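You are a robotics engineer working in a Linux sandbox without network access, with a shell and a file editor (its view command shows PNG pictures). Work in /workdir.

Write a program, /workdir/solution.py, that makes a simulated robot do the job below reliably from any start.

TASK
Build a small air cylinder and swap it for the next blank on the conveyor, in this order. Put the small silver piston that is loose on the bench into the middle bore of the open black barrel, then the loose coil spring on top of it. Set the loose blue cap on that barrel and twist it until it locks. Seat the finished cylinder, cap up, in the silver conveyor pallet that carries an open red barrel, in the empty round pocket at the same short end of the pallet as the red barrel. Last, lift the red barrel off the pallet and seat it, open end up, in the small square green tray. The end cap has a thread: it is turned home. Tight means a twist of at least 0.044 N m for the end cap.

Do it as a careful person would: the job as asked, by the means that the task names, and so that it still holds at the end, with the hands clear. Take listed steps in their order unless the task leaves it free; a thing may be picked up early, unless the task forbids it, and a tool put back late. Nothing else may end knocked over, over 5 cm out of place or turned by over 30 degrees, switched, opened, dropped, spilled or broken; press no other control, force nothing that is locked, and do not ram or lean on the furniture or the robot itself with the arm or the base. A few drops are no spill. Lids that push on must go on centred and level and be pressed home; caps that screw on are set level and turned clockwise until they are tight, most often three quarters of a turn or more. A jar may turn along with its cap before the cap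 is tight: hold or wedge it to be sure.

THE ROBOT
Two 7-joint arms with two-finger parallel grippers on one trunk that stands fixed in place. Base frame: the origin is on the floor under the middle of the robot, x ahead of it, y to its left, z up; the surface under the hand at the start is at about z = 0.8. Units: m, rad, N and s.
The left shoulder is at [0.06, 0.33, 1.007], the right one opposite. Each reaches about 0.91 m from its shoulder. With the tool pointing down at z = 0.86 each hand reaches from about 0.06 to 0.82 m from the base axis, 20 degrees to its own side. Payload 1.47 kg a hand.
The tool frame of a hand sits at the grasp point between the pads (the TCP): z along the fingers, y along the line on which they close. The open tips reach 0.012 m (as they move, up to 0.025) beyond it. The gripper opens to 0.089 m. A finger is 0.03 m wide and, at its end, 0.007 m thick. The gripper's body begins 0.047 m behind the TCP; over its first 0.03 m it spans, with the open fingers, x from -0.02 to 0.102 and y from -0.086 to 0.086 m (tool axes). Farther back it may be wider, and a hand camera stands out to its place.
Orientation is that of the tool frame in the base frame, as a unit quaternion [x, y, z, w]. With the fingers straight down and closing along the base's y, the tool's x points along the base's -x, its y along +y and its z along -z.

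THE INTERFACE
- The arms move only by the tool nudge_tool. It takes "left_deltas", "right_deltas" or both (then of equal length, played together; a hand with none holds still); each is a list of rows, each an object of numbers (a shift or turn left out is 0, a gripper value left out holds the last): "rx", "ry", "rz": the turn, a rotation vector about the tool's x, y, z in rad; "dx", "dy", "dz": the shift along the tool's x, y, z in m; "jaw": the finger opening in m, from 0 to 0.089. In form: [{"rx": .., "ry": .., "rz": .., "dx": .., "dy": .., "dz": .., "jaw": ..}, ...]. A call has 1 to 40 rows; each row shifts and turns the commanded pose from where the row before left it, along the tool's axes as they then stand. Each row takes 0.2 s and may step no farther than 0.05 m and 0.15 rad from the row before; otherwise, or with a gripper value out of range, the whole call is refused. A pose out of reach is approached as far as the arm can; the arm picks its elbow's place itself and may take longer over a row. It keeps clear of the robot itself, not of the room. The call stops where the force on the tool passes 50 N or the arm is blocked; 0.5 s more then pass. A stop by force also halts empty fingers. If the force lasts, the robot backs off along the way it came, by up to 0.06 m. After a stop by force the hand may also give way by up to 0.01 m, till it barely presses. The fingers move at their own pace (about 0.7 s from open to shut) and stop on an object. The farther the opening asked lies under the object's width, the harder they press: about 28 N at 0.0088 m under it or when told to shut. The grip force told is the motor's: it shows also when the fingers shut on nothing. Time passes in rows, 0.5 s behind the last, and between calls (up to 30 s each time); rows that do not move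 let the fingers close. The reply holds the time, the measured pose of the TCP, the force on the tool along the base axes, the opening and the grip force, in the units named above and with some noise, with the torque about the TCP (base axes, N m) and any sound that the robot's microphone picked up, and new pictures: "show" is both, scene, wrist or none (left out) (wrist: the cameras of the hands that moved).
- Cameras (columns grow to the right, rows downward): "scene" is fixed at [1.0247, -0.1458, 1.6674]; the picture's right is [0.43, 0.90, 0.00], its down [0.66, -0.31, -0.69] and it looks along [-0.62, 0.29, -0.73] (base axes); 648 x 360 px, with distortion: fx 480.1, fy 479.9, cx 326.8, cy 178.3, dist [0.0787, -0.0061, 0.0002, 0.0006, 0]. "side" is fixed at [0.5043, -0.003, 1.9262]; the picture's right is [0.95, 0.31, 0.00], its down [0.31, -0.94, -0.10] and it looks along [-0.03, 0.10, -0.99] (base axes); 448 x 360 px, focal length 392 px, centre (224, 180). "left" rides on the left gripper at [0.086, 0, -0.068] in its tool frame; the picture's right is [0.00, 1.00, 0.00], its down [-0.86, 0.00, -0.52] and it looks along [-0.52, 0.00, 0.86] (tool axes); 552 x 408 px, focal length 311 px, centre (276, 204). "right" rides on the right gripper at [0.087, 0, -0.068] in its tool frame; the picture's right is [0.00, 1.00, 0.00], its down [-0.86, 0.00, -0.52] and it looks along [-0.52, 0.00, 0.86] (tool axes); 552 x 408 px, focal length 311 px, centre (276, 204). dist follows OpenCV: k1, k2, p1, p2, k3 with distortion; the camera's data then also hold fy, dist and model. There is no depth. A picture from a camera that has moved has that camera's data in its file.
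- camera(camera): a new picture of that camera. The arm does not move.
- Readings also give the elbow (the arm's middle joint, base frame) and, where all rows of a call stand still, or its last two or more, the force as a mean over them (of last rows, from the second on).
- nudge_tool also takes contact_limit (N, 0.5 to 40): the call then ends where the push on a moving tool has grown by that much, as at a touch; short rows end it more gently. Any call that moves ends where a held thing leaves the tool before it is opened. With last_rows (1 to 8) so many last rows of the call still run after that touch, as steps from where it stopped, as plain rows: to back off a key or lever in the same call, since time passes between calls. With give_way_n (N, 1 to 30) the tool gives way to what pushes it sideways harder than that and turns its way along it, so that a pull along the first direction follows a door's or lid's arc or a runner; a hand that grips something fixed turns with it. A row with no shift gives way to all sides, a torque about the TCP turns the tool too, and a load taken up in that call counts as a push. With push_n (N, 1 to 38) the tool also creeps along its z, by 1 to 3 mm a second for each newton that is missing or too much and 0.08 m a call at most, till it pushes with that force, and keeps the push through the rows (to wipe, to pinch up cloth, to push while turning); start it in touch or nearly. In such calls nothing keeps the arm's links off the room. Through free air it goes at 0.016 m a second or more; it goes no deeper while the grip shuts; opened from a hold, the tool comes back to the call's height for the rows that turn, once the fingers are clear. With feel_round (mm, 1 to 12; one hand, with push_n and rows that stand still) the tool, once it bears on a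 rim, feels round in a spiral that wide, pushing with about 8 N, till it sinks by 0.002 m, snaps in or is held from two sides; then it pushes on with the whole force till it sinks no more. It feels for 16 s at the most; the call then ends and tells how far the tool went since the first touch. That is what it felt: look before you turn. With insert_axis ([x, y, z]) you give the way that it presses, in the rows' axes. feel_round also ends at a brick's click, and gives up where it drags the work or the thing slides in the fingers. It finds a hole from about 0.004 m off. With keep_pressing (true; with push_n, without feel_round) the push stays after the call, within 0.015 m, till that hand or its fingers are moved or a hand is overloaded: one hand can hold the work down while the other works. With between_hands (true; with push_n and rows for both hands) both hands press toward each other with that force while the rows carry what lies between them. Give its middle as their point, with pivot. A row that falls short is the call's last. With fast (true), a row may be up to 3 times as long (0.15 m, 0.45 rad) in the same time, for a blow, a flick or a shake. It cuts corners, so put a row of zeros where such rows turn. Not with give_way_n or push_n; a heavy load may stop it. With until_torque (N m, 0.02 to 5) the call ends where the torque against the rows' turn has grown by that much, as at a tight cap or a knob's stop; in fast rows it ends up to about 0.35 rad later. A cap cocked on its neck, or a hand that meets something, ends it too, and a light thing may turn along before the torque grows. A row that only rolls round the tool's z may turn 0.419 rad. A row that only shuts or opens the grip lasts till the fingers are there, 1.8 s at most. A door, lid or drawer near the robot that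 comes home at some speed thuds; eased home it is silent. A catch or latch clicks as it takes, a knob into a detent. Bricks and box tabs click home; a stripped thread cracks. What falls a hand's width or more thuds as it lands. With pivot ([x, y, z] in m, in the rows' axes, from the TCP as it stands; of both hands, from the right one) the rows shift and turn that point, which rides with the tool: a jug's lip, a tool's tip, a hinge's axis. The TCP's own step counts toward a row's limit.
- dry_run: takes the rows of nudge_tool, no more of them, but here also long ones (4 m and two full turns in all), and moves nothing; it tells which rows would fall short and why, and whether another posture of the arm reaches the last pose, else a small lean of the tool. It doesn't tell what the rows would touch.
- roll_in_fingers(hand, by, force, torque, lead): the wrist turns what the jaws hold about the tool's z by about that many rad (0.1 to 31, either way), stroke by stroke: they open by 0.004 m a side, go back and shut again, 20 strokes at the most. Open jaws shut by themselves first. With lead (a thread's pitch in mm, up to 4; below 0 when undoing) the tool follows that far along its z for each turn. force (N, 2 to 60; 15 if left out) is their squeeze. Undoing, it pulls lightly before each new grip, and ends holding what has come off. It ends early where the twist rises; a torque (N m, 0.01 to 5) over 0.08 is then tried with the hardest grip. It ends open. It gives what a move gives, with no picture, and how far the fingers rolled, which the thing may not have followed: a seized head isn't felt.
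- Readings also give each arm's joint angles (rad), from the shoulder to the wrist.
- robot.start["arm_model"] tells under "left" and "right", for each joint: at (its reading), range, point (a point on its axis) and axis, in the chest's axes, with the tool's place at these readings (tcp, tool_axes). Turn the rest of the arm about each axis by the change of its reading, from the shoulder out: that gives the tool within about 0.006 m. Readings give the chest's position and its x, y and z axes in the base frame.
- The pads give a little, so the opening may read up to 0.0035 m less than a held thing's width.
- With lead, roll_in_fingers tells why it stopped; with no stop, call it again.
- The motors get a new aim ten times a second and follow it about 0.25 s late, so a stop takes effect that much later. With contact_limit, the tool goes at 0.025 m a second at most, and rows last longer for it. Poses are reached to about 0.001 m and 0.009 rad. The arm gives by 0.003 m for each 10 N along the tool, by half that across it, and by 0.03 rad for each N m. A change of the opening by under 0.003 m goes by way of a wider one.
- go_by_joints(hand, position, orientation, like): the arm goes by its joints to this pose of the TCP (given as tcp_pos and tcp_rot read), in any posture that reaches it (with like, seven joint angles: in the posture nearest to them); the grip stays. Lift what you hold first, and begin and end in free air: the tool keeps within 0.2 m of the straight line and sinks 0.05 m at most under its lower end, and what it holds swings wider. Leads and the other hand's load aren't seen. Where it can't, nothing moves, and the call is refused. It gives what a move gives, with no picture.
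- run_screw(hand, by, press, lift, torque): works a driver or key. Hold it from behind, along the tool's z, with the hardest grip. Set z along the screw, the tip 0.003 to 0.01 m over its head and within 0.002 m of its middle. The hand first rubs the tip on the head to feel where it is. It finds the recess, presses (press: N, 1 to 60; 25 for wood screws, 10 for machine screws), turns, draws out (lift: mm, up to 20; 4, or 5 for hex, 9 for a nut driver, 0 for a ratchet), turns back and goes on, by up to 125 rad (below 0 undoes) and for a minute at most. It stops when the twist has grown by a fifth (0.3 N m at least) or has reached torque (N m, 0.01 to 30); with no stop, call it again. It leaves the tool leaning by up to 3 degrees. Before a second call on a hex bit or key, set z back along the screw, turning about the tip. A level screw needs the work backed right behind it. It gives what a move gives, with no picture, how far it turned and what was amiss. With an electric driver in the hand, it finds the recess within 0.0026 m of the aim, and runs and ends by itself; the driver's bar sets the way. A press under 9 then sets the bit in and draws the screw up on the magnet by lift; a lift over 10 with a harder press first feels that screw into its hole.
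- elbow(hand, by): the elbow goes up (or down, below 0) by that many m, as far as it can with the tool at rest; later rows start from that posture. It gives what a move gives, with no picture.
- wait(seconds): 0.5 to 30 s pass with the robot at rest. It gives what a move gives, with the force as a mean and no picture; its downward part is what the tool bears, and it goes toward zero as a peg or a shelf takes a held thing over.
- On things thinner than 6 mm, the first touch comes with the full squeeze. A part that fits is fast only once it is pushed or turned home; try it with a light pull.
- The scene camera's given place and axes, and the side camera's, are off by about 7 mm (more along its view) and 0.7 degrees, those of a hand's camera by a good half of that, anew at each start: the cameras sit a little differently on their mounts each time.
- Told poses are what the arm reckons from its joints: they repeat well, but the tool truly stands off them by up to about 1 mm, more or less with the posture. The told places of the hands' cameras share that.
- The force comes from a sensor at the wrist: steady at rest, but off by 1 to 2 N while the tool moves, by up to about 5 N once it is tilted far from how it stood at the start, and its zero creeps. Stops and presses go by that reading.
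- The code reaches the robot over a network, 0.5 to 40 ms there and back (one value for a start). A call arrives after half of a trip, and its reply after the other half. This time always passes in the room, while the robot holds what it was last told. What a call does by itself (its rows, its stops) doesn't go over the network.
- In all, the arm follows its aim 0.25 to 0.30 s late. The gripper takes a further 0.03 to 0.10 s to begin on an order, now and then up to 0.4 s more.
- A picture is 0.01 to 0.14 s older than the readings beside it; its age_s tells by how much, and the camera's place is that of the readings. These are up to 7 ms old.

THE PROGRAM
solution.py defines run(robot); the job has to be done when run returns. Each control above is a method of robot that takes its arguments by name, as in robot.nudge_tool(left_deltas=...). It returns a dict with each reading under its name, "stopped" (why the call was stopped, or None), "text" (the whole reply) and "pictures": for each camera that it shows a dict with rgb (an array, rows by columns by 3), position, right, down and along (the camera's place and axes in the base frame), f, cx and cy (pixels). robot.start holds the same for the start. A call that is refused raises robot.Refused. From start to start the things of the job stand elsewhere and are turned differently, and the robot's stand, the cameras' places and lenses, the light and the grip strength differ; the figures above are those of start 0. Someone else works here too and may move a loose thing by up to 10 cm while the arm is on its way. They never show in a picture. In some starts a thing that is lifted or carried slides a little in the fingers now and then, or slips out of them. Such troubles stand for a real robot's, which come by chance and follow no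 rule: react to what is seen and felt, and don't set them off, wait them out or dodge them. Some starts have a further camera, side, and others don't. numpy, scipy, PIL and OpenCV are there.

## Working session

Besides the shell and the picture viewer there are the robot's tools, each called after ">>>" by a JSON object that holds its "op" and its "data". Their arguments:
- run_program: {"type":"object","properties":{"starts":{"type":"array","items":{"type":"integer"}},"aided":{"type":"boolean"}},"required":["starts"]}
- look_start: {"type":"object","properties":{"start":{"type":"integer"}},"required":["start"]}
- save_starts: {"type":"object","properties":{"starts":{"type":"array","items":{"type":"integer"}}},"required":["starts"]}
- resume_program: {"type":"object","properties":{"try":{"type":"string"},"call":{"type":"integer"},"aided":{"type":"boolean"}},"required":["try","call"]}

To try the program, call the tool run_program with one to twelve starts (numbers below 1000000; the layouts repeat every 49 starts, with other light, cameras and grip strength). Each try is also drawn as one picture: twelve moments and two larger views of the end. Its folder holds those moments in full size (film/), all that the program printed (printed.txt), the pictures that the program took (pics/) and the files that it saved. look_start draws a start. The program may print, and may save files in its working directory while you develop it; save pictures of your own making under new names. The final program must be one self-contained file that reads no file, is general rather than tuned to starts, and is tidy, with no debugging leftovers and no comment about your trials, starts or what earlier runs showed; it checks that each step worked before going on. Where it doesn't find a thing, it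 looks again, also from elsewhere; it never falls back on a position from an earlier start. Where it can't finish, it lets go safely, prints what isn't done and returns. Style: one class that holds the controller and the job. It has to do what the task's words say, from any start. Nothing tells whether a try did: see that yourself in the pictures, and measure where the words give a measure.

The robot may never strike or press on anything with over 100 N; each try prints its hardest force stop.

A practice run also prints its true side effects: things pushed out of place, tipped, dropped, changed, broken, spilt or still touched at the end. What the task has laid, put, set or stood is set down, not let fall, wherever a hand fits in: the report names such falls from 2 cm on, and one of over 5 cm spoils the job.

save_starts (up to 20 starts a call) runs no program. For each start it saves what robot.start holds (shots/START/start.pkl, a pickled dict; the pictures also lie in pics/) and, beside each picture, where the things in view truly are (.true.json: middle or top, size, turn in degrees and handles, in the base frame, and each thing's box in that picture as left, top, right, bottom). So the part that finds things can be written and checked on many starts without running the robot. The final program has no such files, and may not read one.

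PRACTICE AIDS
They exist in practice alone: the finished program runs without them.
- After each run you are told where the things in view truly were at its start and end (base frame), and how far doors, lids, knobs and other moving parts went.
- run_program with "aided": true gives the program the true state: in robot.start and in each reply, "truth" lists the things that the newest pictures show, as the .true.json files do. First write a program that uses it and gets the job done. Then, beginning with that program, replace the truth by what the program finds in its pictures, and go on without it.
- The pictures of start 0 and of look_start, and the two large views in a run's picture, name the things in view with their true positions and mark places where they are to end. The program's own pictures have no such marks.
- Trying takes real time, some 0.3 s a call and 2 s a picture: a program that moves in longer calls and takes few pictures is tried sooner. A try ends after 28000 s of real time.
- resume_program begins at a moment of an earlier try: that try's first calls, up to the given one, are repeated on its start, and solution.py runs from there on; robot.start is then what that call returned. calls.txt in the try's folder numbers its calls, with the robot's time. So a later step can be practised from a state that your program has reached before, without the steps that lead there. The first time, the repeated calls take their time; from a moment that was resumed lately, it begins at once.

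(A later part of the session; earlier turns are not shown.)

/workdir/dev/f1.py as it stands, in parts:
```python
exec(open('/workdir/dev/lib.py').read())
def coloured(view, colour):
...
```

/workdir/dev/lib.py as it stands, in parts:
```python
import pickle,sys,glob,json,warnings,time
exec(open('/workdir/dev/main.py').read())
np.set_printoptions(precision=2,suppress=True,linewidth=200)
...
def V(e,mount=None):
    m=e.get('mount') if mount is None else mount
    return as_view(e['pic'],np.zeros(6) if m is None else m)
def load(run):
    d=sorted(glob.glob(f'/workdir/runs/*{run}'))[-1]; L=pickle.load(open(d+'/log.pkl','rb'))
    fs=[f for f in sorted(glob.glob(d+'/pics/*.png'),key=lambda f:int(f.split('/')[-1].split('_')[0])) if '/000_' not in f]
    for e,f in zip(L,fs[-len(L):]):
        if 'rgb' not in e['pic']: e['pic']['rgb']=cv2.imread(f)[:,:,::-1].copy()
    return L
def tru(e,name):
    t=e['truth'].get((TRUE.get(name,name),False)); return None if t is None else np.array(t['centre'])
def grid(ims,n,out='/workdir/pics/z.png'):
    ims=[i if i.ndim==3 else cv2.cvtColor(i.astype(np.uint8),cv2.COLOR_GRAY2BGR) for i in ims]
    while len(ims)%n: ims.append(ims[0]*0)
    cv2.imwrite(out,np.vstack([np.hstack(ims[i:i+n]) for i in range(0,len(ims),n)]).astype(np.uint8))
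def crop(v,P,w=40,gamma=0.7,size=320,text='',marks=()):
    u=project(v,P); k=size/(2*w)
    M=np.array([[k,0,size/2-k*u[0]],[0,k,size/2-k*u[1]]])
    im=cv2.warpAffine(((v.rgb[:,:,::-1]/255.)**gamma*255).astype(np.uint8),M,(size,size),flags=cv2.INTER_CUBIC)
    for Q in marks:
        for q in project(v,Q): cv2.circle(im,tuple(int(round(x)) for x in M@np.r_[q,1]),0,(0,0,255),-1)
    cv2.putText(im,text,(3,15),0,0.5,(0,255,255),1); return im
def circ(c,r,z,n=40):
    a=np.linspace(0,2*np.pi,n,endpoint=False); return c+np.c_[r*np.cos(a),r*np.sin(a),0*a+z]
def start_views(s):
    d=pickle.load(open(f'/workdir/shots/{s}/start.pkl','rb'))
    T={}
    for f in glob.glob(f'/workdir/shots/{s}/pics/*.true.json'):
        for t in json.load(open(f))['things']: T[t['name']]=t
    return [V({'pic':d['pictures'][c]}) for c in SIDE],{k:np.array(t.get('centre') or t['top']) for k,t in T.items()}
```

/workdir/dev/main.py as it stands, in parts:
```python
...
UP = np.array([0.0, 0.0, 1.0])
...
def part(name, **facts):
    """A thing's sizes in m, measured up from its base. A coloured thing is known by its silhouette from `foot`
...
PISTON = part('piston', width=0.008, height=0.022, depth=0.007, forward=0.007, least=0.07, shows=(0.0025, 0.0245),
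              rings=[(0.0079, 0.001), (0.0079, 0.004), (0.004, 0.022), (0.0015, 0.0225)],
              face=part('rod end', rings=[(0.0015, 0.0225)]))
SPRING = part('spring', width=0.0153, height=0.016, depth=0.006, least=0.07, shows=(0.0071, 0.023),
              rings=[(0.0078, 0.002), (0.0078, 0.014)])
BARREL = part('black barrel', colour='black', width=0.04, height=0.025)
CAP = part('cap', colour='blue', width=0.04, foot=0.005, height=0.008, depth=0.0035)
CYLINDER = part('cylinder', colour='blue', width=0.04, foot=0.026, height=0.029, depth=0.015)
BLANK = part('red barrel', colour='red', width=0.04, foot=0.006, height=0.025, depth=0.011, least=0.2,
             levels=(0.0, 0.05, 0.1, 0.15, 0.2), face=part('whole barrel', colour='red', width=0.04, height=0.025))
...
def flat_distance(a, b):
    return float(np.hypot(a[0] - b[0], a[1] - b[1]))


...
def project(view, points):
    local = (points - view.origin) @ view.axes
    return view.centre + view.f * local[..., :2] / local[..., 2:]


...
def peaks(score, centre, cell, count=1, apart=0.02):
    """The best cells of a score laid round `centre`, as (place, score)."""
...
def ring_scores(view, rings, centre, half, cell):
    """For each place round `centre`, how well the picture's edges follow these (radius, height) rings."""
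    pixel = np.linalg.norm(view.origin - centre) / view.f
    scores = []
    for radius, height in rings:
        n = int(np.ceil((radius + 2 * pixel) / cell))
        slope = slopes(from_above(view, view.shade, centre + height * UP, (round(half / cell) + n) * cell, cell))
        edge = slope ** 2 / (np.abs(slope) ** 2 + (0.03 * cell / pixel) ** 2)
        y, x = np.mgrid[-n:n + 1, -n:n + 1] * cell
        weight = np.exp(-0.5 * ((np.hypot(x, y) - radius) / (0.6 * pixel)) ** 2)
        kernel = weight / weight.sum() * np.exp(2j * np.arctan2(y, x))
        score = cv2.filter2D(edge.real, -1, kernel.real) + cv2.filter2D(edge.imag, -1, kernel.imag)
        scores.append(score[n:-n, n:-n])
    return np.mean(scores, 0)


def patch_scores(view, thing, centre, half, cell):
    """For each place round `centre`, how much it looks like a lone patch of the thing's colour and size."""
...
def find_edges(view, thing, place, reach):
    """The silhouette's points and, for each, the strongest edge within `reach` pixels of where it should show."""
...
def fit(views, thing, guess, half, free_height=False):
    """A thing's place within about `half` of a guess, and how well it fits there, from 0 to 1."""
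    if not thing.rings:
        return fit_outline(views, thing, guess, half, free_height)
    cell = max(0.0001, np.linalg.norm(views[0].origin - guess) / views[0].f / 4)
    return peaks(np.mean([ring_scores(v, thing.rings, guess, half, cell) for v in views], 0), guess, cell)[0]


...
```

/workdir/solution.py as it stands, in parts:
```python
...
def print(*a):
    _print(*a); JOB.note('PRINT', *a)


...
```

```bash
cd /workdir && tail -32 runs/019_start7/say.txt | cut -c1-200; cat > dev/t.py <<'E'
exec(open('/workdir/dev/lib.py').read())
L=load('019_start7')
ims=[]
for i in range(len(L)-6,len(L)):
    e=L[i]; v=V(e); at,ax=e['pose']
    im=cv2.resize(((v.rgb[:,:,::-1]/255.)**0.7*255).astype(np.uint8),None,fx=1.,fy=1.,interpolation=cv2.INTER_CUBIC)
    if e['held']:
        base=at+ax@e['held'][1]
        for q in project(v,circ(base,0.02,0.025)): cv2.circle(im,tuple(int(round(x)) for x in (q+0.5)*1.-0.5),0,(0,255,0),-1)
    cv2.putText(im,f"{i} {e['tag']}",(3,15),0,0.5,(0,255,255),1)
    ims.append(im)
grid(ims,3)
E
python dev/t.py
```

```text
 227.6 PICKED cylinder call 169 left [0.4973, -0.195, 0.8677] F [-1.0, 1.0, -0.4] jaw 0.0401 28.0 
 234.5 look 36 locate<insert<seat call 172 slid [-1.6 -0.1  1.3] 0
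 234.5    located pocket [0.7619 0.2238 0.965 ] [('pocket', 0.9)] off [ 0.9 -0.2] tilt None
 234.5    in hand [0.1 0.5 0.1] 1.0
 240.6    centred in 2 [ 0.1 -0. ]
 244.2    PECK cylinder True z 165.1 F [-1.2, 1.0, 0.1] call 178
 248.8 look 37 locate<seat<seat_cylinder call 183
 250.2 look 38 locate<seat<seat_cylinder call 185
 250.2    located cylinder [0.7622 0.2244 0.9644] [('cylinder', 0.99)] off [ 0.2 -0.6] tilt 0
 250.2 STEP call 185 left
 250.2    leads tray [[0.599, -0.07, 0.8]] off [8.3 1.5] tilt 0
 257.8 look 39 overview<search<use_hand_for call 188
 257.8    leads tray [[0.592, -0.071, 0.8]] off [1.5 0.1] tilt 0
 263.3 look 40 locate<pick<take_for call 190
 264.7 look 41 locate<pick<take_for call 192
 264.7    located red barrel [0.7619 0.1574 0.9652] [('red barrel', 0.95)] off [ 0.9 -0.6] tilt 0
 271.8 PICKED red barrel call 197 left [0.7551, 0.1593, 1.0333] F [-1.4, 0.9, -0.8] jaw 0.0395 27.7 
 277.9 look 42 locate<insert<seat call 201 slid [-0.4 -0.3 -0.6] 0
 277.9    located tray [ 0.5915 -0.0714  0.8   ] [('tray', 1.0)] off [ 0.5 -0.4] tilt 0
 277.9    in hand [ 0.1 -0.2  0.1] 0.9643
 282.9    centred in 1 [-0.1  0.2]
 284.5    PECK red barrel True z 12.4 F [-1.4, 0.9, 0.3] call 206
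 288.9 look 43 locate<insert<seat call 211 slid [-3.6  0.5  0.2] 0
 288.9    located tray [ 0.5915 -0.0713  0.8   ] [('tray', 0.97)] off [ 0.5 -0.3] tilt 0
 288.9    in hand [-0.9 -0.1 -0.5] 0.9524
 294.0    centred in 1 [ 0.2 -0. ]
 296.9    PECK red barrel True z 6.6 F [-1.3, 0.8, 0.8] call 216
 300.8 look 44 locate<seat<seat_blank call 220
 302.1 look 45 locate<seat<seat_blank call 222
 302.1    located red barrel [ 0.5912 -0.071   0.8036] [('red barrel', 0.92)] off [ 1.2 -1. ] tilt 0
 302.1 STEP call 222 left
 309.4 PRINT The job is done.
```

View /workdir/pics/z.png

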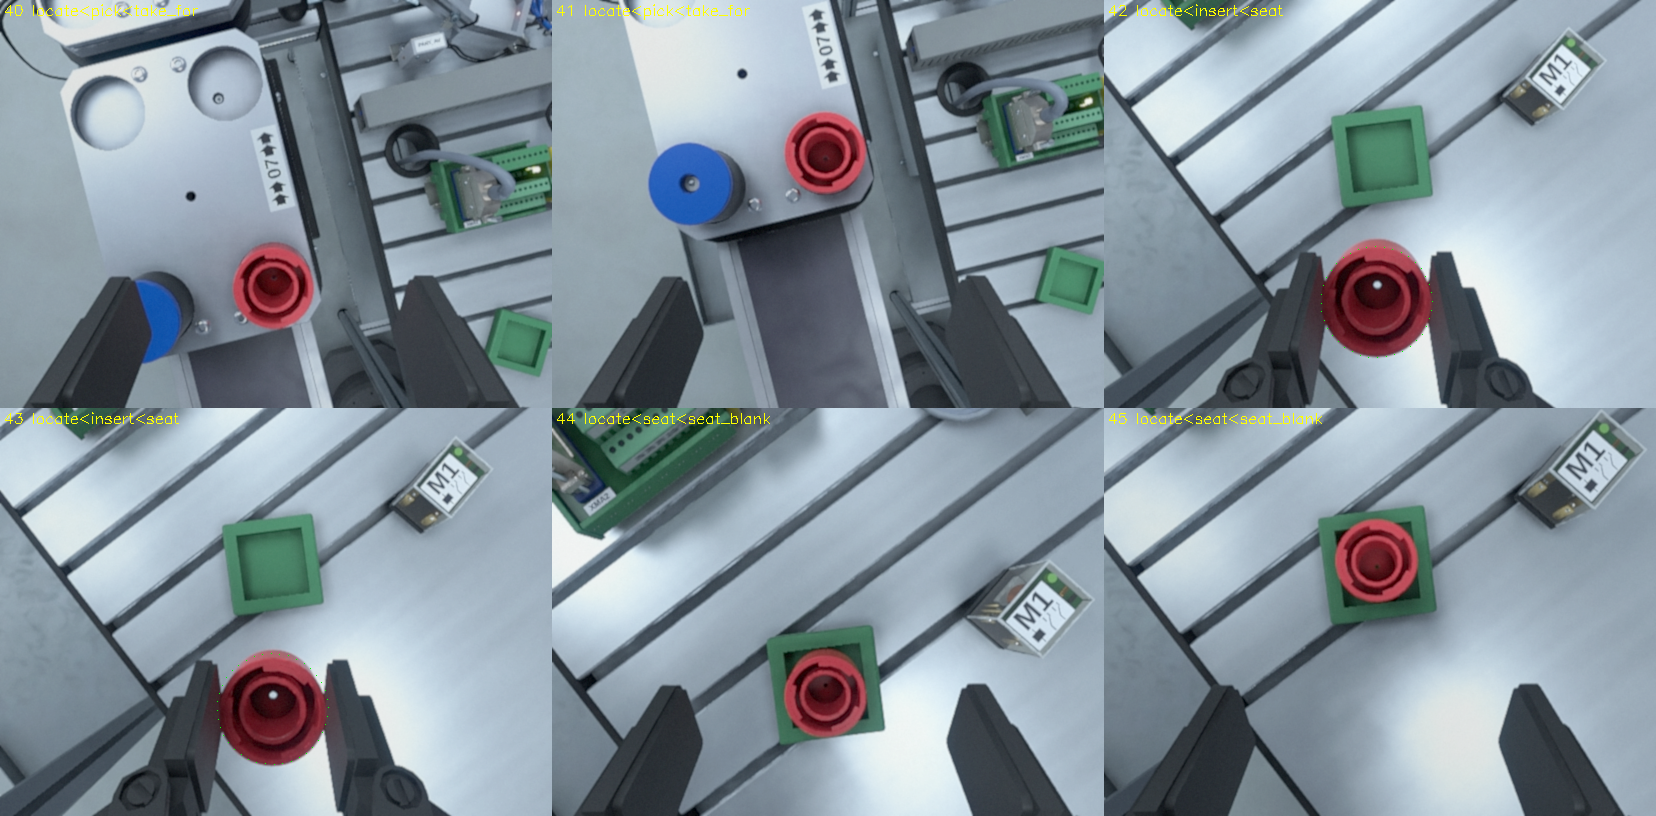

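```bash
cd /workdir && cat > dev/e9.py <<'E'
def run(robot):
    out=open('say.txt','w')
    def st(tag,r):
        print(tag,r['time_s'],r['left_tcp_pos'],r['left_tcp_rot'],r['left_ft_force'],r['left_moment'],r['stopped'],[l for l in r['text'].split('\n') if not l.startswith(('left','right','time','chest','stopped'))],file=out,flush=True)
    st('start',robot.start)
    st('feel',robot.nudge_tool(left_deltas=[{'dx':0.0}]*3,push_n=8,feel_round=3))
    for d in ((0.002,0),(0,-0.003),(-0.0025,0.001)):
        st('up',robot.nudge_tool(left_deltas=[{'dz':-0.01},{'dx':d[0],'dy':d[1]},{'dx':0.0},{'dx':0.0}]))
        st('down',robot.nudge_tool(left_deltas=[{'dz':0.001}]*14,contact_limit=4))
        st('feel',robot.nudge_tool(left_deltas=[{'dx':0.0}]*3,push_n=8,feel_round=4,insert_axis=[0,0,1]))
E
cp dev/e9.py solution.py
```

```text
(no output)
```

>>> {"op": "resume_program", "data": {"try": "019_start6", "call": 192, "aided": true}}

```text
start 6: the program ran to its end; ended at 331 s after 10 calls; force stops 0; side effects: barrel black is still touched; cap spare is still touched; picture: runs/020_start6/film.png
truly, at the start (base frame, m): small piston middle [0.459, 0.087, 0.811], turned -99.0 degrees; barrel black top [0.358, 0.276, 0.802], turned -148.0 degrees; coil spring middle [0.447, 0.144, 0.808], turned -101.0 degrees; narrow-bore barrel middle [0.358, 0.276, 0.812], turned -111.0 degrees; pallet 07 front left pocket top [0.344, 0.732, 0.965], turned -45.0 degrees; wide-bore barrel middle [0.391, 0.685, 0.977], turned -35.0 degrees; green sample tray top [0.401, 0.479, 0.804], turned -108.0 degrees; green sample tray middle [0.401, 0.479, 0.805], turned -108.0 degrees; end cap middle [0.518, 0.235, 0.804], turned -45.0 degrees; left data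 plug front screw middle [0.515, 0.531, 0.864], turned to 0.0 degrees (shut 0.0, open 720.0)
truly, at the end (base frame, m): small piston middle [0.331, 0.718, 0.979], turned -5.0 degrees; barrel black top [0.331, 0.718, 0.968], turned -81.0 degrees; coil spring middle [0.332, 0.718, 0.981], turned -16.0 degrees; narrow-bore barrel middle [0.331, 0.718, 0.978], turned -44.0 degrees; pallet 07 front left pocket top [0.332, 0.718, 0.965], turned -43.0 degrees; wide-bore barrel middle [0.381, 0.674, 0.977], turned -33.0 degrees; green sample tray top [0.401, 0.479, 0.804], turned -108.0 degrees; end cap middle [0.331, 0.717, 0.99], turned 75.0 degrees; workpiece pallet middle [0.394, 0.737, 0.951], turned -43.0 degrees; workpiece pallet middle [0.533, 0.875, 0.951], turned -45.0 degrees; left data plug front screw middle [0.515, 0.531, 0.864], turned to 0.0 degrees (shut 0.0, open 720.0); left data plug back screw middle [0.549, 0.565, 0.864], turned to 0.0 degrees (shut 0.0, open 720.0); left data plug middle [0.532, 0.548, 0.856], turned -45.0 degrees; green sample tray middle [0.401, 0.479, 0.805], turned -108.0 degrees; left clamp knob middle [0.614, 0.798, 0.812], turned to 0.0 degrees (shut 0.0, open 180.0); right clamp knob middle [0.655, 0.767, 0.814], turned to 0.0 degrees (shut 0.0, open 180.0)
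truly, parts that move: left data plug front screw turns from 0 (shut) to 720 (open) degrees: 0 at the start, 0 to 0 on the way, 0 at the end; circuit breaker turns from 0 (shut) to 50 (open) degrees: 50 at the start, 50 to 50 on the way, 50 at the end; breaker box door turns from 0 (shut) to 100 (open) degrees: 0 at the start, 0 to 0 on the way, 0 at the end; left data plug back screw turns from 0 (shut) to 720 (open) degrees: 0 at the start, 0 to 0 on the way, 0 at the end; belt start button slides from 0 (shut) to 3 (open) mm: -0 at the start, -0 to -0 on the way, -0 at the end; belt stop button slides from 0 (shut) to 3 (open) mm: -0 at the start, -0 to -0 on the way, -0 at the end; main switch turns from 0 (shut) to 90 (open) degrees: 90 at the start, 90 to 90 on the way, 90 at the end; cap feed button slides from 0 (shut) to 3 (open) mm: -0 at the start, -0 to -0 on the way, -0 at the end
```

```bash
cd /workdir && cat runs/020_start6/say.txt | cut -c1-420
```

```text
start 275.4 [0.343, 0.7332, 1.0094] [0.887, -0.462, -0.003, 0.009] [-0.3, 0.3, -0.2] [-0.05, -0.08, 0.0] stopped in row 6 (left hand): the force on the tool changed by as much as was asked; the commanded pose now lies on the row's line, as far along as the tool got []
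feel 293.0 [0.3411, 0.732, 1.0023] [0.894, -0.449, 0.002, 0.001] [2.8, 0.2, 9.5] [-0.1, -0.06, 0.0] None ['the left tool went since the first touch: [-0.0022, -0.0014, -0.0008]']
up 294.3 [0.3395, 0.7308, 1.0064] [0.89, -0.456, 0.001, 0.006] [1.7, 2.3, -1.0] [0.1, -0.06, -0.02] None []
down 296.3 [0.34, 0.7304, 1.0024] [0.89, -0.456, 0.001, 0.006] [0.2, 1.1, 0.9] [-0.05, -0.05, 0.0] stopped in row 7 (left hand): the force on the tool changed by as much as was asked; the commanded pose now lies on the row's line, as far along as the tool got []
feel 311.6 [0.3347, 0.7212, 1.0025] [0.903, -0.43, 0.004, -0.004] [5.8, 8.0, 8.0] [0.14, -0.17, 0.08] None ['the left tool went since the first touch: [-0.0051, -0.009, -0.0001]']
up 313.0 [0.3336, 0.72, 1.0056] [0.903, -0.431, 0.001, 0.007] [-2.1, 1.2, -0.6] [-0.02, -0.02, -0.02] None []
down 315.1 [0.3336, 0.7202, 1.0022] [0.903, -0.43, 0.0, 0.004] [-0.5, 0.4, 0.6] [0.09, 0.03, 0.0] stopped in row 8 (left hand): the force on the tool changed by as much as was asked; the commanded pose now lies on the row's line, as far along as the tool got []
feel 322.7 [0.3321, 0.7184, 1.0027] [0.904, -0.427, 0.003, -0.004] [-1.5, 0.3, -0.1] [-0.12, 0.03, -0.01] stopped in row 3 (left hand): it sank and bears again, or is held from two sides; the commanded pose is now the measured one ['the left tool went since the first touch: [-0.0017, -0.0015, 0.0003]']
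up 324.1 [0.33, 0.7203, 1.0124] [0.905, -0.426, 0.003, -0.004] [-0.5, 0.4, -0.1] [-0.06, -0.07, 0.0] None []
down 325.9 [0.3299, 0.7202, 1.0092] [0.905, -0.426, 0.002, -0.005] [-0.2, 0.1, 0.8] [0.0, -0.03, -0.01] stopped in row 7 (left hand): the force on the tool changed by as much as was asked; the commanded pose now lies on the row's line, as far along as the tool got []
feel 330.9 [0.3305, 0.7179, 1.0023] [0.905, -0.426, 0.005, -0.002] [0.0, 0.8, 0.7] [-0.01, -0.03, -0.01] stopped in row 3 (left hand): it sank and bears again, or is held from two sides; the commanded pose is now the measured one ['the left tool went since the first touch: [0.0007, -0.0023, -0.0068]']
```

```bash
cd /workdir && cat > dev/t.py <<'E'
exec(open('/workdir/dev/lib.py').read())
import collections
D=collections.defaultdict(list)
for s in range(49):
    v,T=start_views(s)
    b=T['narrow-bore barrel']
    for k in ('small piston','coil spring','end cap','green sample tray','wide-bore barrel'):
        if k in T: D[k].append(flat_distance(T[k],b))
for k in D: print(k,len(D[k]),np.percentile(D[k],[0,50,90,100]))
ims=[cv2.resize(cv2.imread(f'/workdir/shots/{s}/pics/000_scene.png'),None,fx=1.25,fy=1.25) for s in (8,6,36,21)]
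grid(ims,2)
E
python dev/t.py
```

```text
small piston 49 [0.07 0.17 0.29 0.36]
coil spring 49 [0.05 0.17 0.31 0.38]
end cap 26 [0.08 0.14 0.22 0.26]
green sample tray 49 [0.09 0.2  0.26 0.32]
wide-bore barrel 49 [0.32 0.44 0.47 0.48]
```

View /workdir/pics/z.png

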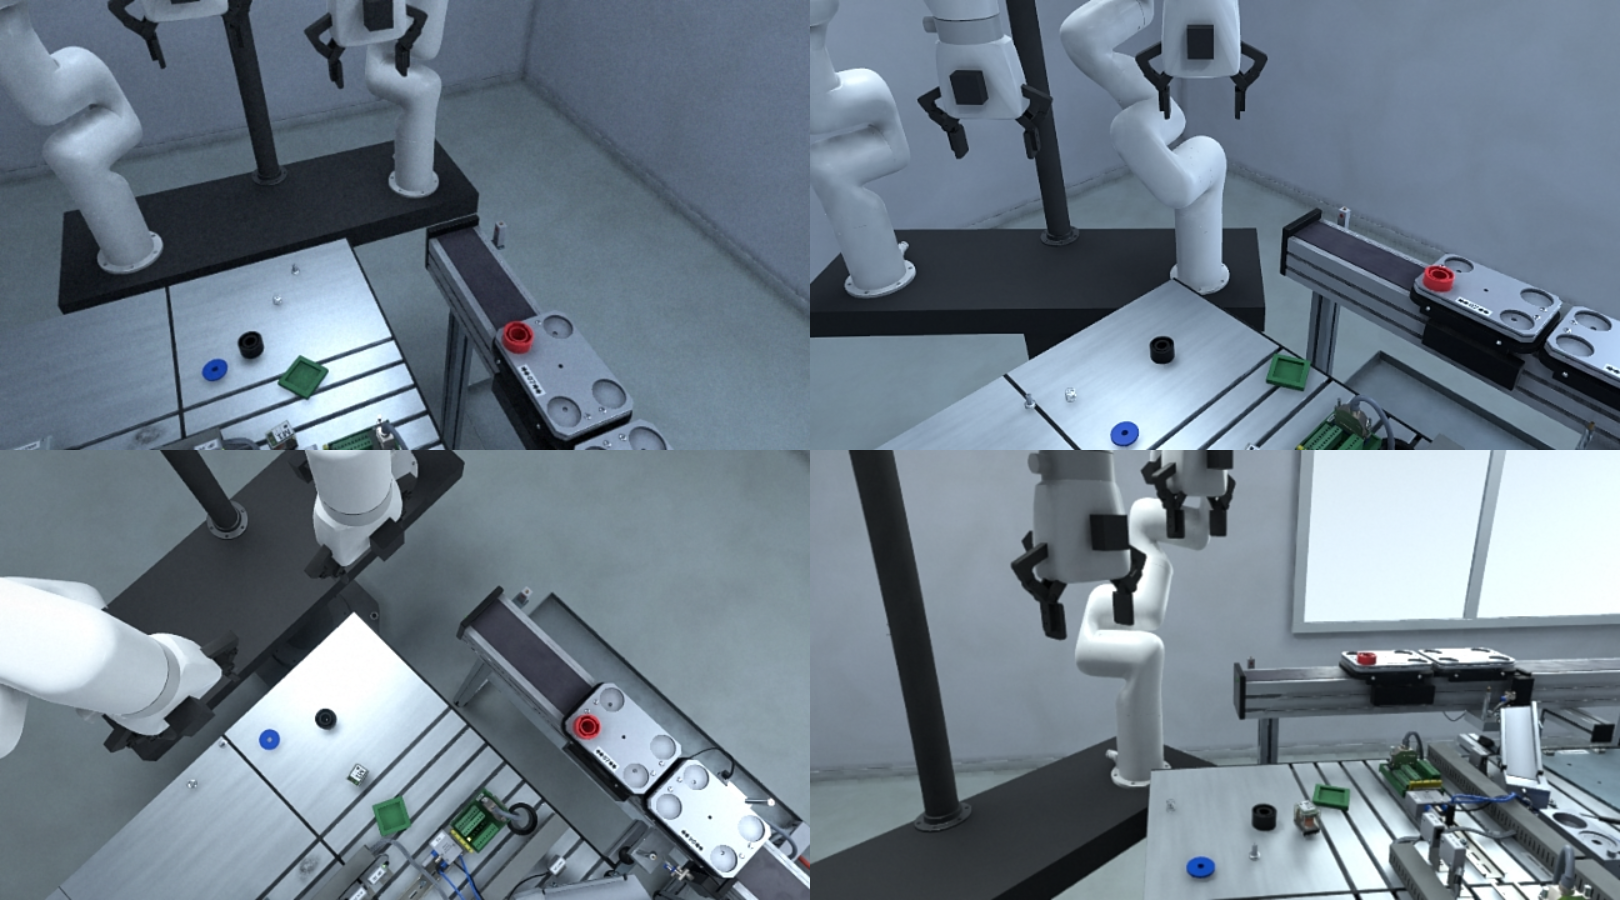

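```bash
cd /workdir && cat > dev/t.py <<'E'
exec(open('/workdir/dev/lib.py').read())
TH={t.name:t for t in (PISTON,SPRING,CAP,CYLINDER,BLANK)}
for run in ('018_start2','018_start16','019_start0','019_start1','019_start3','019_start5','019_start6','019_start7','019_start8'):
    L=load(run); last=None
    for i,e in enumerate(L):
        if not e['held'] or e['held'][0] in('piston','spring') or 'locate' not in e['tag']: last=None if not e['held'] else last; continue
        th=TH[e['held'][0]]; v=V(e); at,ax=e['pose']
        if last is None: last=e['held'][1].copy(); print(); print(run,th.name,end=': ')
        base=at+ax@last
        p,s=fit([v],th.face or th,base,0.004); q,s2=fit([v],th.face or th,base,0.004,True)
        print((ax.T@(p-base)*1000).round(1),(ax.T@(q-base)*1000).round(1),round(s2,2),end=' | ')
E
python dev/t.py
```

```text
018_start2 cap: [0.7 0.1 0. ] [-5.1  0.   6.8] 0.93 | [0.5 0.2 0. ] [-5.8  0.   7.3] 0.93 | [0.8 0.3 0. ] [-6.5  0.1  8.4] 0.85 | [0.7 0.3 0. ] [-6.   0.1  7.7] 0.79 | 
018_start2 cylinder: [ 0.7 -1.   0.4] [-0.5 -1.   1.7] 0.99 | 
018_start2 red barrel: [-0.1 -0.1 -0. ] [-1.6 -0.1  1.6] 0.9 | 
018_start16 cap: [0.3 0.3 0. ] [-5.7  0.3  6.3] 0.81 | [0.2 0.4 0. ] [-5.4  0.4  6. ] 0.81 | [ 0.4  0.4 -0. ] [-0.7  0.4  1.2] 0.71 | [ 0.1 -0.   0. ] [-5.8 -0.1  6.3] 0.83 | 
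018_start16 cylinder: [ 0.  -0.2  0. ] [-6.4 -0.1  6. ] 0.83 | 
018_start16 red barrel: [-1.6  0.4 -0. ] [-2.4  0.4  0.9] 0.87 | 
019_start0 cap: [-0.6  0.4  0. ] [-0.2  0.4 -0.4] 0.72 | [-0.4  0.5  0. ] [-0.2  0.5 -0.3] 0.71 | 
019_start0 cylinder: [-0.7  1.  -0.4] [-1.1  1.  -0.1] 0.94 | 
019_start0 red barrel: [-0.3  0.6 -0.2] [-1.6  0.6  0.8] 0.98 | 
019_start1 cap: [ 0.4  0.2 -0. ] [-0.6  0.3  1. ] 0.69 | [ 0.4  0.2 -0. ] [-0.6  0.2  1. ] 0.71 | [ 0.6 -0.1  0. ] [-5.5  0.3  6.3] 0.94 | [ 0.8 -0.2 -0. ] [-5.7  0.2  6.7] 0.86 | 
019_start1 cylinder: [-0.   0.4 -0. ] [-1.3  0.4  1.2] 0.94 | 
019_start1 red barrel: [0.1 0.2 0. ] [-0.9  0.2  1. ] 0.95 | 
019_start3 cap: [ 0.7 -0.1 -0. ] [-1.  -0.1  1.9] 1.0 | [ 0.9  0.  -0. ] [-1.2 -0.1  2.2] 0.97 | 
019_start3 cylinder: [-0.2  0.8 -0.1] [-1.2  0.8  0.9] 0.96 | 
019_start3 red barrel: [0.5 0.6 0.3] [-0.2  0.6  1. ] 0.92 | 
019_start5 cap: [-0.7  0.3 -0. ] [-6.9  0.5  6.6] 0.92 | [-1.2 -0.3 -0. ] [-1.8 -0.2  0.7] 0.88 | [-0.6 -0.5 -0. ] [-1.  -0.5  0.4] 0.89 | [-0.3  0.1 -0. ] [-1.1  0.1  0.9] 0.82 | [-0.6 -0.1  0. ] [-1.  -0.   0.4] 0.79 | [-0.9 -0.3  0. ] [-6.7 -0.   6.2] 0.92 | 
019_start5 cylinder: [-0.5  0.4 -0.3] [-2.   0.5  1.2] 1.0 | 
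019_start5 red barrel: [0.1 0.5 0.1] [-1.2  0.6  1.4] 0.92 | 
019_start6 cap: [ 0.6  0.6 -0. ] [-1.7  0.7  2.6] 0.88 | [ 0.6  0.6 -0. ] [-1.9  0.7  2.8] 0.92 | [ 0.3  0.6 -0. ] [-1.4  0.7  1.9] 0.92 | [-0.3  0.5 -0. ] [-2.2  0.5  2.2] 0.94 | [ 0.2 -0.2  0. ] [-2.  -0.1  2.5] 0.85 | [ 0.1 -0.6 -0. ] [-6.3 -0.4  7.2] 0.94 | 
019_start6 cylinder: [ 1.  -0.2 -0. ] [-4.9 -0.   5.5] 0.79 | [ 0.4 -0.2  0. ] [-7.5  0.2  7.8] 0.81 | [-0.  -0.2  0. ] [-8.   0.2  7.8] 0.82 | [ 0.7 -0.3 -0. ] [-7.6  0.   8.1] 0.81 | [ 0.2 -0.4  0. ] [-8. -0.  8.] 0.76 | [ 0.3 -0.2  0. ] [-6.7  0.   6.9] 0.83 | 
019_start6 cylinder: [ 1. -0. -0.] [-5.7  0.2  6.6] 0.83 | 
019_start6 red barrel: [-1.3  0.2 -0. ] [-1.8  0.2  0.6] 0.87 | 
019_start7 cap: [ 1.2 -0.3  0. ] [-7.1 -0.1  8.3] 0.97 | [ 1.3 -0.3 -0. ] [-5.8 -0.2  7.1] 0.93 | [ 0.8 -0.3  0. ] [-2.6 -0.3  3.4] 0.92 | [ 0.5 -0.3 -0. ] [-8.1 -0.1  8.6] 0.82 | 
019_start7 cylinder: [0.1 0.5 0.1] [-0.5  0.5  0.7] 1.0 | 
019_start7 red barrel: [ 0.1 -0.2  0.1] [-1.5 -0.2  1.5] 0.96 | [-0.8 -0.3 -0.5] [-4.5 -0.3  2.7] 0.94 | 
019_start8 cap: [0.1 0.5 0. ] [-2.2  0.6  2.6] 0.97 | [-0.1  0.5  0. ] [-2.1  0.5  2.3] 0.94 | [ 0.2  0.4 -0. ] [-6.4  0.6  7.3] 0.97 | [0.4 0.2 0. ] [-1.9  0.3  2.6] 0.83 | [ 0.6  0.2 -0. ] [-1.4  0.2  2.2] 0.81 | 
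019_start8 cylinder: [ 1.4 -0.3  0.8] [-5.4 -0.2  7.4] 0.89 | [-1.1 -3.5 -0. ] [-9.3 -1.9  6.8] 0.15 | [ 1.7 -0.5  1. ] [-5.4 -0.1  7.2] 0.83 | [-0.  -0.4 -0. ] [-7.6 -0.3  8.3] 0.88 | [-2.3  2.6 -0. ] [ 1.5  2.  -2.1] 0.08 | [-5.9  0.9 -0. ] [ 1.7 -0.6 -4. ] 0.0 | [2.  0.5 1.2] [ 7.6  0.4 -3.9] 0.93 | [-3.8  1.8 -2.2] [-1.7  1.3 -3.8] 0.31 | [ 6.4  0.5 -0. ] [-15.3   0.9  20.8] 0.0 | [6.8 0.7 0. ] [11.7  0.7 -4.1] 0.46 | [5.5 0.3 0. ] [-12.8   0.7  17.9] 0.0 | [ 5.7  0.6 -0. ] [11.1  0.5 -4.5] 0.42 | 
```

```bash
cd /workdir && grep -h "located piston\|located spring" runs/018*/say.txt runs/019*/say.txt | cut -c1-130 | head -50; cat > dev/t.py <<'E'
exec(open('/workdir/dev/lib.py').read())
ims=[]
for run,idx in (('019_start8',(11,12,13,68,69,70)),('019_start4',(11,12,13,16,17,18))):
    L=load(run)
    for i in idx:
        e=L[i]; v=V(e); c=tru(e,'piston' if i<14 or i>60 else 'spring').copy(); c[2]=0.8
        ims.append(crop(v,c+0.01*UP,w=45,size=260,gamma=1,text=f'{run[4:]} {i}'))
for run in ('019_start0','019_start3'):
    L=load(run); idx=[i for i,e in enumerate(L) if e['tag'].startswith('locate<pick')][:6]
    for i in idx:
        e=L[i]; v=V(e); c=tru(e,'piston').copy(); c[2]=0.8
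        ims.append(crop(v,c+0.01*UP,w=45,size=260,gamma=1,text=f'{run[4:]} {i}'))
grid(ims,6)
E
python dev/t.py
```

```text
  37.0    located piston [0.3115 0.2564 0.8   ] [('piston', 0.43), ('spring', 0.23)] off [-0.5  1.4] tilt 0
  74.4    located spring [0.3958 0.2933 0.8   ] [('piston', 0.26), ('spring', 0.46)] off [-0.2  0.3] tilt 0
  29.5    located piston None [('piston', 0.24), ('spring', 0.41)]
  44.4    located piston [0.4387 0.0174 0.8   ] [('piston', 0.34), ('spring', 0.24)] off [-0.3  0.4] tilt 0
  74.1    located spring [ 0.3352 -0.0346  0.8   ] [('piston', 0.23), ('spring', 0.4)] off [-0.8  1.4] tilt 0
  27.8    located piston None [('piston', 0.26), ('spring', 0.51)]
  46.0    located piston None [('piston', 0.01), ('spring', 0.01)]
  60.3    located piston [ 0.4084 -0.1064  0.8   ] [('piston', 0.39), ('spring', 0.23)] off [ 0.4 -0.4] tilt 0
  94.3    located spring [ 0.277 -0.046  0.8  ] [('piston', 0.25), ('spring', 0.45)] off [0. 0.] tilt 0
  29.2    located piston [ 0.2994 -0.0902  0.8   ] [('piston', 0.42), ('spring', 0.23)] off [0.4 0.8] tilt 0
  70.7    located spring [ 0.3989 -0.2959  0.8   ] [('piston', 0.25), ('spring', 0.46)] off [0.9 0.1] tilt 0
  31.1    located piston None [('piston', 0.27), ('spring', 0.54)]
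  50.3    located piston None [('piston', 0.17), ('spring', 0.11)]
  82.0    located piston [ 0.5649 -0.1392  0.8   ] [('piston', 0.48), ('spring', 0.29)] off [-0.1 -0.2] tilt 0
 117.0    located spring [0.3728 0.0279 0.8   ] [('piston', 0.23), ('spring', 0.49)] off [-0.2 -0.1] tilt 0
  29.6    located piston None [('piston', 0.22), ('spring', 0.48)]
  44.9    located piston [ 0.2585 -0.1998  0.8   ] [('piston', 0.33), ('spring', 0.18)] off [-0.5  1.2] tilt 0
  82.0    located spring [ 0.3187 -0.3088  0.8   ] [('piston', 0.22), ('spring', 0.46)] off [-0.3  1.2] tilt 0
 300.9    located spring None [('piston', 0.11), ('spring', 0.07)]
  27.5    located piston None [('piston', 0.26), ('spring', 0.5)]
  44.1    located piston [ 0.3373 -0.2306  0.8   ] [('piston', 0.37), ('spring', 0.25)] off [-0.7  0.4] tilt 0
  78.4    located spring [ 0.4477 -0.0913  0.8   ] [('piston', 0.24), ('spring', 0.53)] off [-1.3  0.7] tilt 0
  37.2    located piston [0.4583 0.0883 0.8   ] [('piston', 0.49), ('spring', 0.3)] off [-0.7  1.3] tilt 0
  77.4    located spring [0.4463 0.1451 0.8   ] [('piston', 0.25), ('spring', 0.49)] off [-0.7  1.1] tilt 0
  29.5    located piston [ 0.4223 -0.1068  0.8   ] [('piston', 0.3), ('spring', 0.21)] off [ 0.3 -0.8] tilt 0
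  76.7    located spring [ 0.3166 -0.2672  0.8   ] [('piston', 0.22), ('spring', 0.39)] off [-0.4 -0.2] tilt 0
  27.8    located piston None [('piston', 0.23), ('spring', 0.35)]
  47.0    located piston None [('piston', 0.26), ('spring', 0.21)]
  87.6    located piston None [('piston', 0.14), ('spring', 0.16)]
 255.3    located piston [ 0.3056 -0.0254  0.8   ] [('piston', 0.43), ('spring', 0.21)] off [-0.4  0.6] tilt 0
 293.7    located spring [ 0.3681 -0.0747  0.8   ] [('piston', 0.26), ('spring', 0.5)] off [-0.9  0.3] tilt 0
```

View /workdir/pics/z.png

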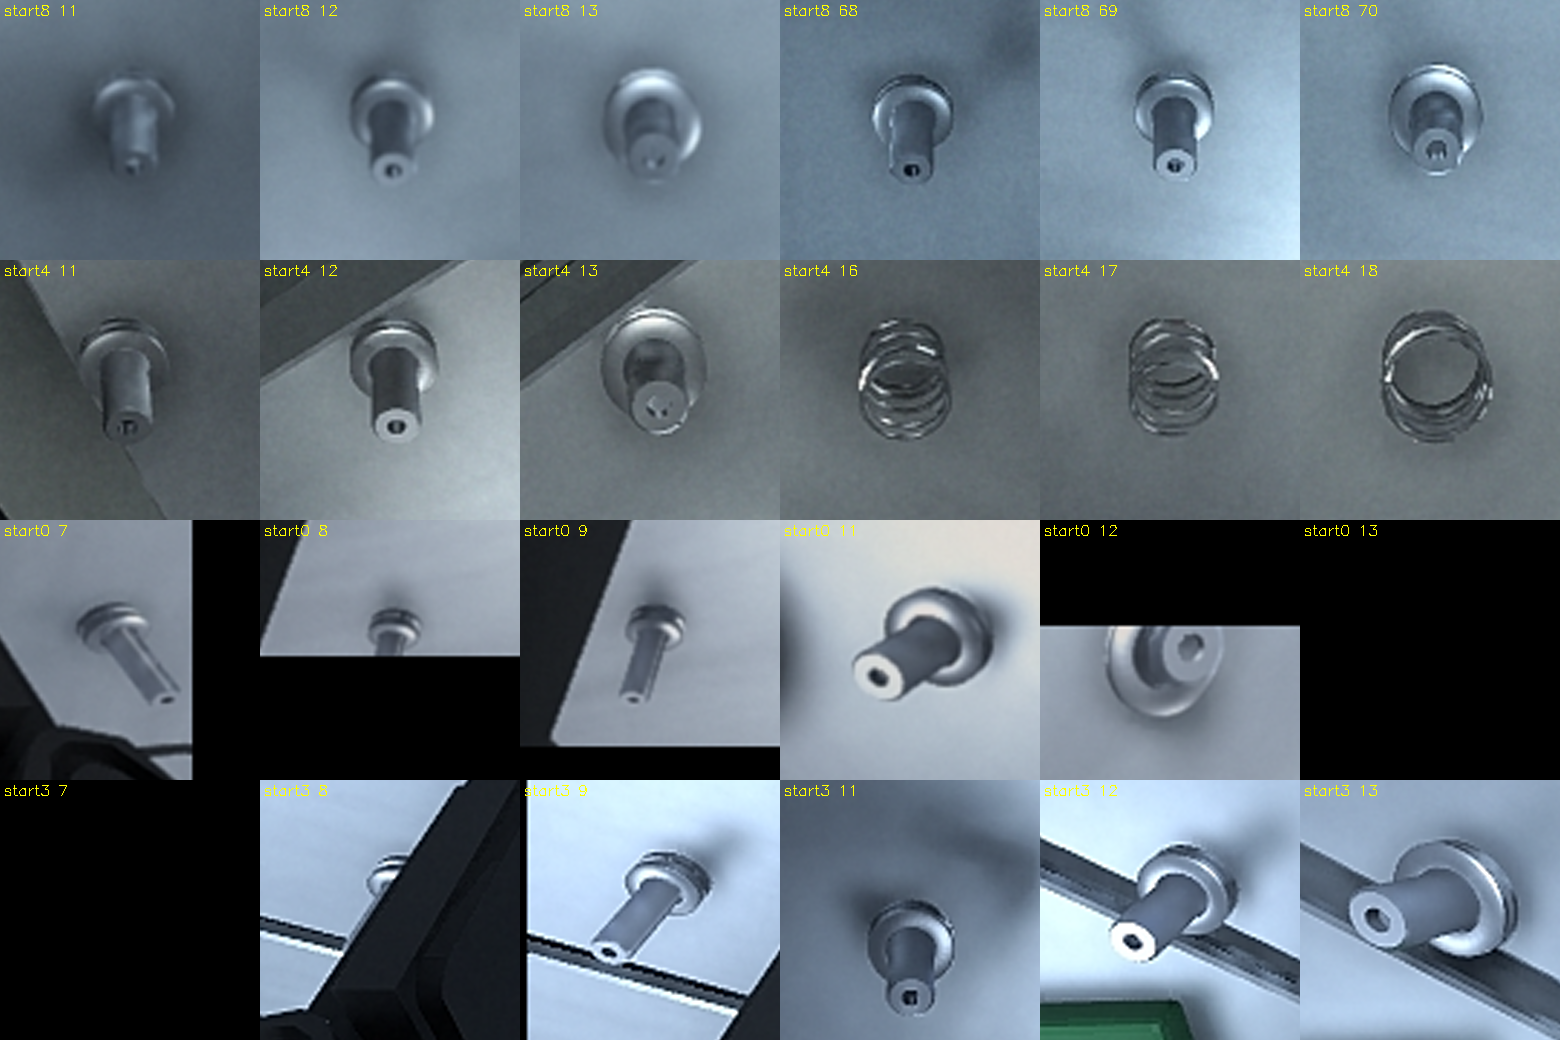

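```bash
cd /workdir && cat > dev/t.py <<'E'
exec(open('/workdir/dev/lib.py').read())
src=open('/workdir/dev/main.py').read()
sets=[]
for d in sorted(glob.glob('/workdir/runs/01[89]_*')):
    L=load(d.split('/')[-1])
    for i in range(len(L)-2):
        if all(L[i+k]['tag'].startswith('locate<pick<take_for') and L[i+k]['call']-L[i]['call']<=2*k+1 for k in range(3)):
            vs=[V(L[i+k]) for k in range(3)]; at,ax=L[i+1]['pose']; p=np.r_[at[:2],0.8]
            kind='none'
            for n in('piston','spring'):
                t=tru(L[i+2],n)
                if t is not None and flat_distance(t,p)<0.012: kind=n
            sets.append((d[-7:],kind,vs,p))
print(len(sets))
for soft in (0.03,0.018,0.01):
    exec(src.replace('0.03 * cell / pixel',f'{soft} * cell / pixel'))
    R={}
    for name,kind,vs,p in sets:
        R.setdefault(kind,[]).append((fit(vs,PISTON,p,0.012)[1],fit(vs,SPRING,p,0.012)[1]))
    for k,v in R.items():
        v=np.array(v); print(soft,k,np.sort(v.max(1)),'ratio',np.sort(v[:,0]/v[:,1])[[0,-1]])
E
python dev/t.py
```

```text
31
0.03 piston [0.26 0.3  0.33 0.34 0.37 0.39 0.42 0.43 0.43 0.48 0.49] ratio [1.21 2.01]
0.03 spring [0.35 0.39 0.43 0.43 0.45 0.46 0.46 0.48 0.48 0.49 0.5  0.5  0.51 0.52 0.53 0.54] ratio [0.46 0.64]
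0.03 none [0.01 0.11 0.16 0.17] ratio [0.93 1.61]
0.018 piston [0.29 0.33 0.35 0.37 0.4  0.42 0.45 0.45 0.47 0.51 0.51] ratio [1.06 1.87]
0.018 spring [0.39 0.44 0.45 0.46 0.48 0.48 0.49 0.51 0.52 0.52 0.53 0.53 0.55 0.56 0.56 0.57] ratio [0.47 0.65]
0.018 none [0.02 0.12 0.18 0.18] ratio [0.95 1.64]
0.01 piston [0.33 0.36 0.36 0.38 0.41 0.44 0.46 0.46 0.48 0.52 0.53] ratio [0.92 1.7 ]
0.01 spring [0.42 0.46 0.47 0.47 0.49 0.5  0.5  0.52 0.54 0.54 0.54 0.55 0.56 0.58 0.58 0.59] ratio [0.48 0.7 ]
0.01 none [0.04 0.13 0.19 0.2 ] ratio [0.97 1.63]
```

```bash
cd /workdir && cat >> dev/t.py <<'E'
exec(src)
print()
for rings in ([(0.0078, 0.002), (0.0078, 0.014)],[(0.0078, 0.002), (0.0078, 0.008),(0.0078, 0.014)],[(0.0078, 0.002),(0.0078, 0.014),(0.007, 0.015)],[(0.0078, 0.008),(0.0078, 0.014)],[(0.0078, 0.002),(0.0078, 0.011),(0.0078, 0.015)]):
    S2=part('s',rings=rings); R={}; dp=[]
    for name,kind,vs,p in sets:
        q,s=fit(vs,S2,p,0.012)
        R.setdefault(kind,[]).append((fit(vs,PISTON,p,0.012)[1],s))
        if kind=='spring': dp.append(np.linalg.norm(q-fit(vs,SPRING,p,0.012)[0])*1000)
    print(rings,'moved',np.round(np.percentile(dp,[50,100]),2))
    for k,v in R.items():
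        v=np.array(v); print('   ',k,np.sort(v.max(1))[[0,-1]],'ratio',np.sort(v[:,0]/v[:,1])[[0,-1]])
E
sed -i 's/for soft in (0.03,0.018,0.01)/for soft in ()/' dev/t.py; python dev/t.py
```

```text
31

[(0.0078, 0.002), (0.0078, 0.014)] moved [0. 0.]
    piston [0.26 0.49] ratio [1.21 2.01]
    spring [0.35 0.54] ratio [0.46 0.64]
    none [0.01 0.17] ratio [0.93 1.61]
[(0.0078, 0.002), (0.0078, 0.008), (0.0078, 0.014)] moved [0.19 0.45]
    piston [0.26 0.49] ratio [1.03 1.79]
    spring [0.36 0.51] ratio [0.48 0.62]
    none [0.01 0.17] ratio [0.97 1.55]
[(0.0078, 0.002), (0.0078, 0.014), (0.007, 0.015)] moved [0.14 0.38]
    piston [0.26 0.49] ratio [1.13 2.43]
    spring [0.32 0.53] ratio [0.46 0.71]
    none [0.01 0.17] ratio [1.27 2.29]
[(0.0078, 0.008), (0.0078, 0.014)] moved [0.4  0.95]
    piston [0.3  0.49] ratio [0.87 1.76]
    spring [0.37 0.54] ratio [0.46 0.61]
    none [0.01 0.17] ratio [1.13 1.65]
[(0.0078, 0.002), (0.0078, 0.011), (0.0078, 0.015)] moved [0.2  0.55]
    piston [0.26 0.49] ratio [1.07 2.04]
    spring [0.33 0.53] ratio [0.45 0.69]
    none [0.01 0.17] ratio [1.05 2.35]
```

```bash
cd /workdir && cat > dev/t.py <<'E'
exec(open('/workdir/dev/lib.py').read())
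L=load('019_start4'); v=V(L[20]); g=np.array([0.4976,-0.182,0.8])
p=peaks(patch_scores(v,BARREL,g,0.012,0.001),g,0.001)[0]; print((p[0]-g)*1000,p[1])
for half in (0.005,0.004,0.003,0.002):
  for st in (g,p[0]):
    q,s=fit([v],BARREL,st,half); print(half,(q-g)*1000,s)
e=find_edges(v,BARREL,p[0],0.005*v.f/np.linalg.norm(v.origin-g))
im=cv2.resize(((v.rgb[:,:,::-1]/255.)**0.7*255).astype(np.uint8),None,fx=2,fy=2,interpolation=cv2.INTER_CUBIC)
for q in e.pixels: cv2.circle(im,tuple(int(round(x)) for x in (q+0.5)*2-0.5),2,(0,0,255),-1)
grid([im],1)
E
python dev/t.py
```

```text
[ 3. -3.  0.] 0.94599444
0.005 [-0.17  0.44  0.  ] 0.8214285714285714
0.005 [ 2.6  -0.82  0.  ] 0.2976190476190476
0.004 [-0.18  0.44  0.  ] 0.8214285714285714
0.004 [ 2.71 -0.73  0.  ] 0.27380952380952384
0.003 [-0.18  0.44  0.  ] 0.8214285714285714
0.003 [ 2.43 -1.25  0.  ] 0.32142857142857145
0.002 [-0.18  0.44  0.  ] 0.8214285714285714
0.002 [ 2.08 -1.91  0.  ] 0.2857142857142857
```

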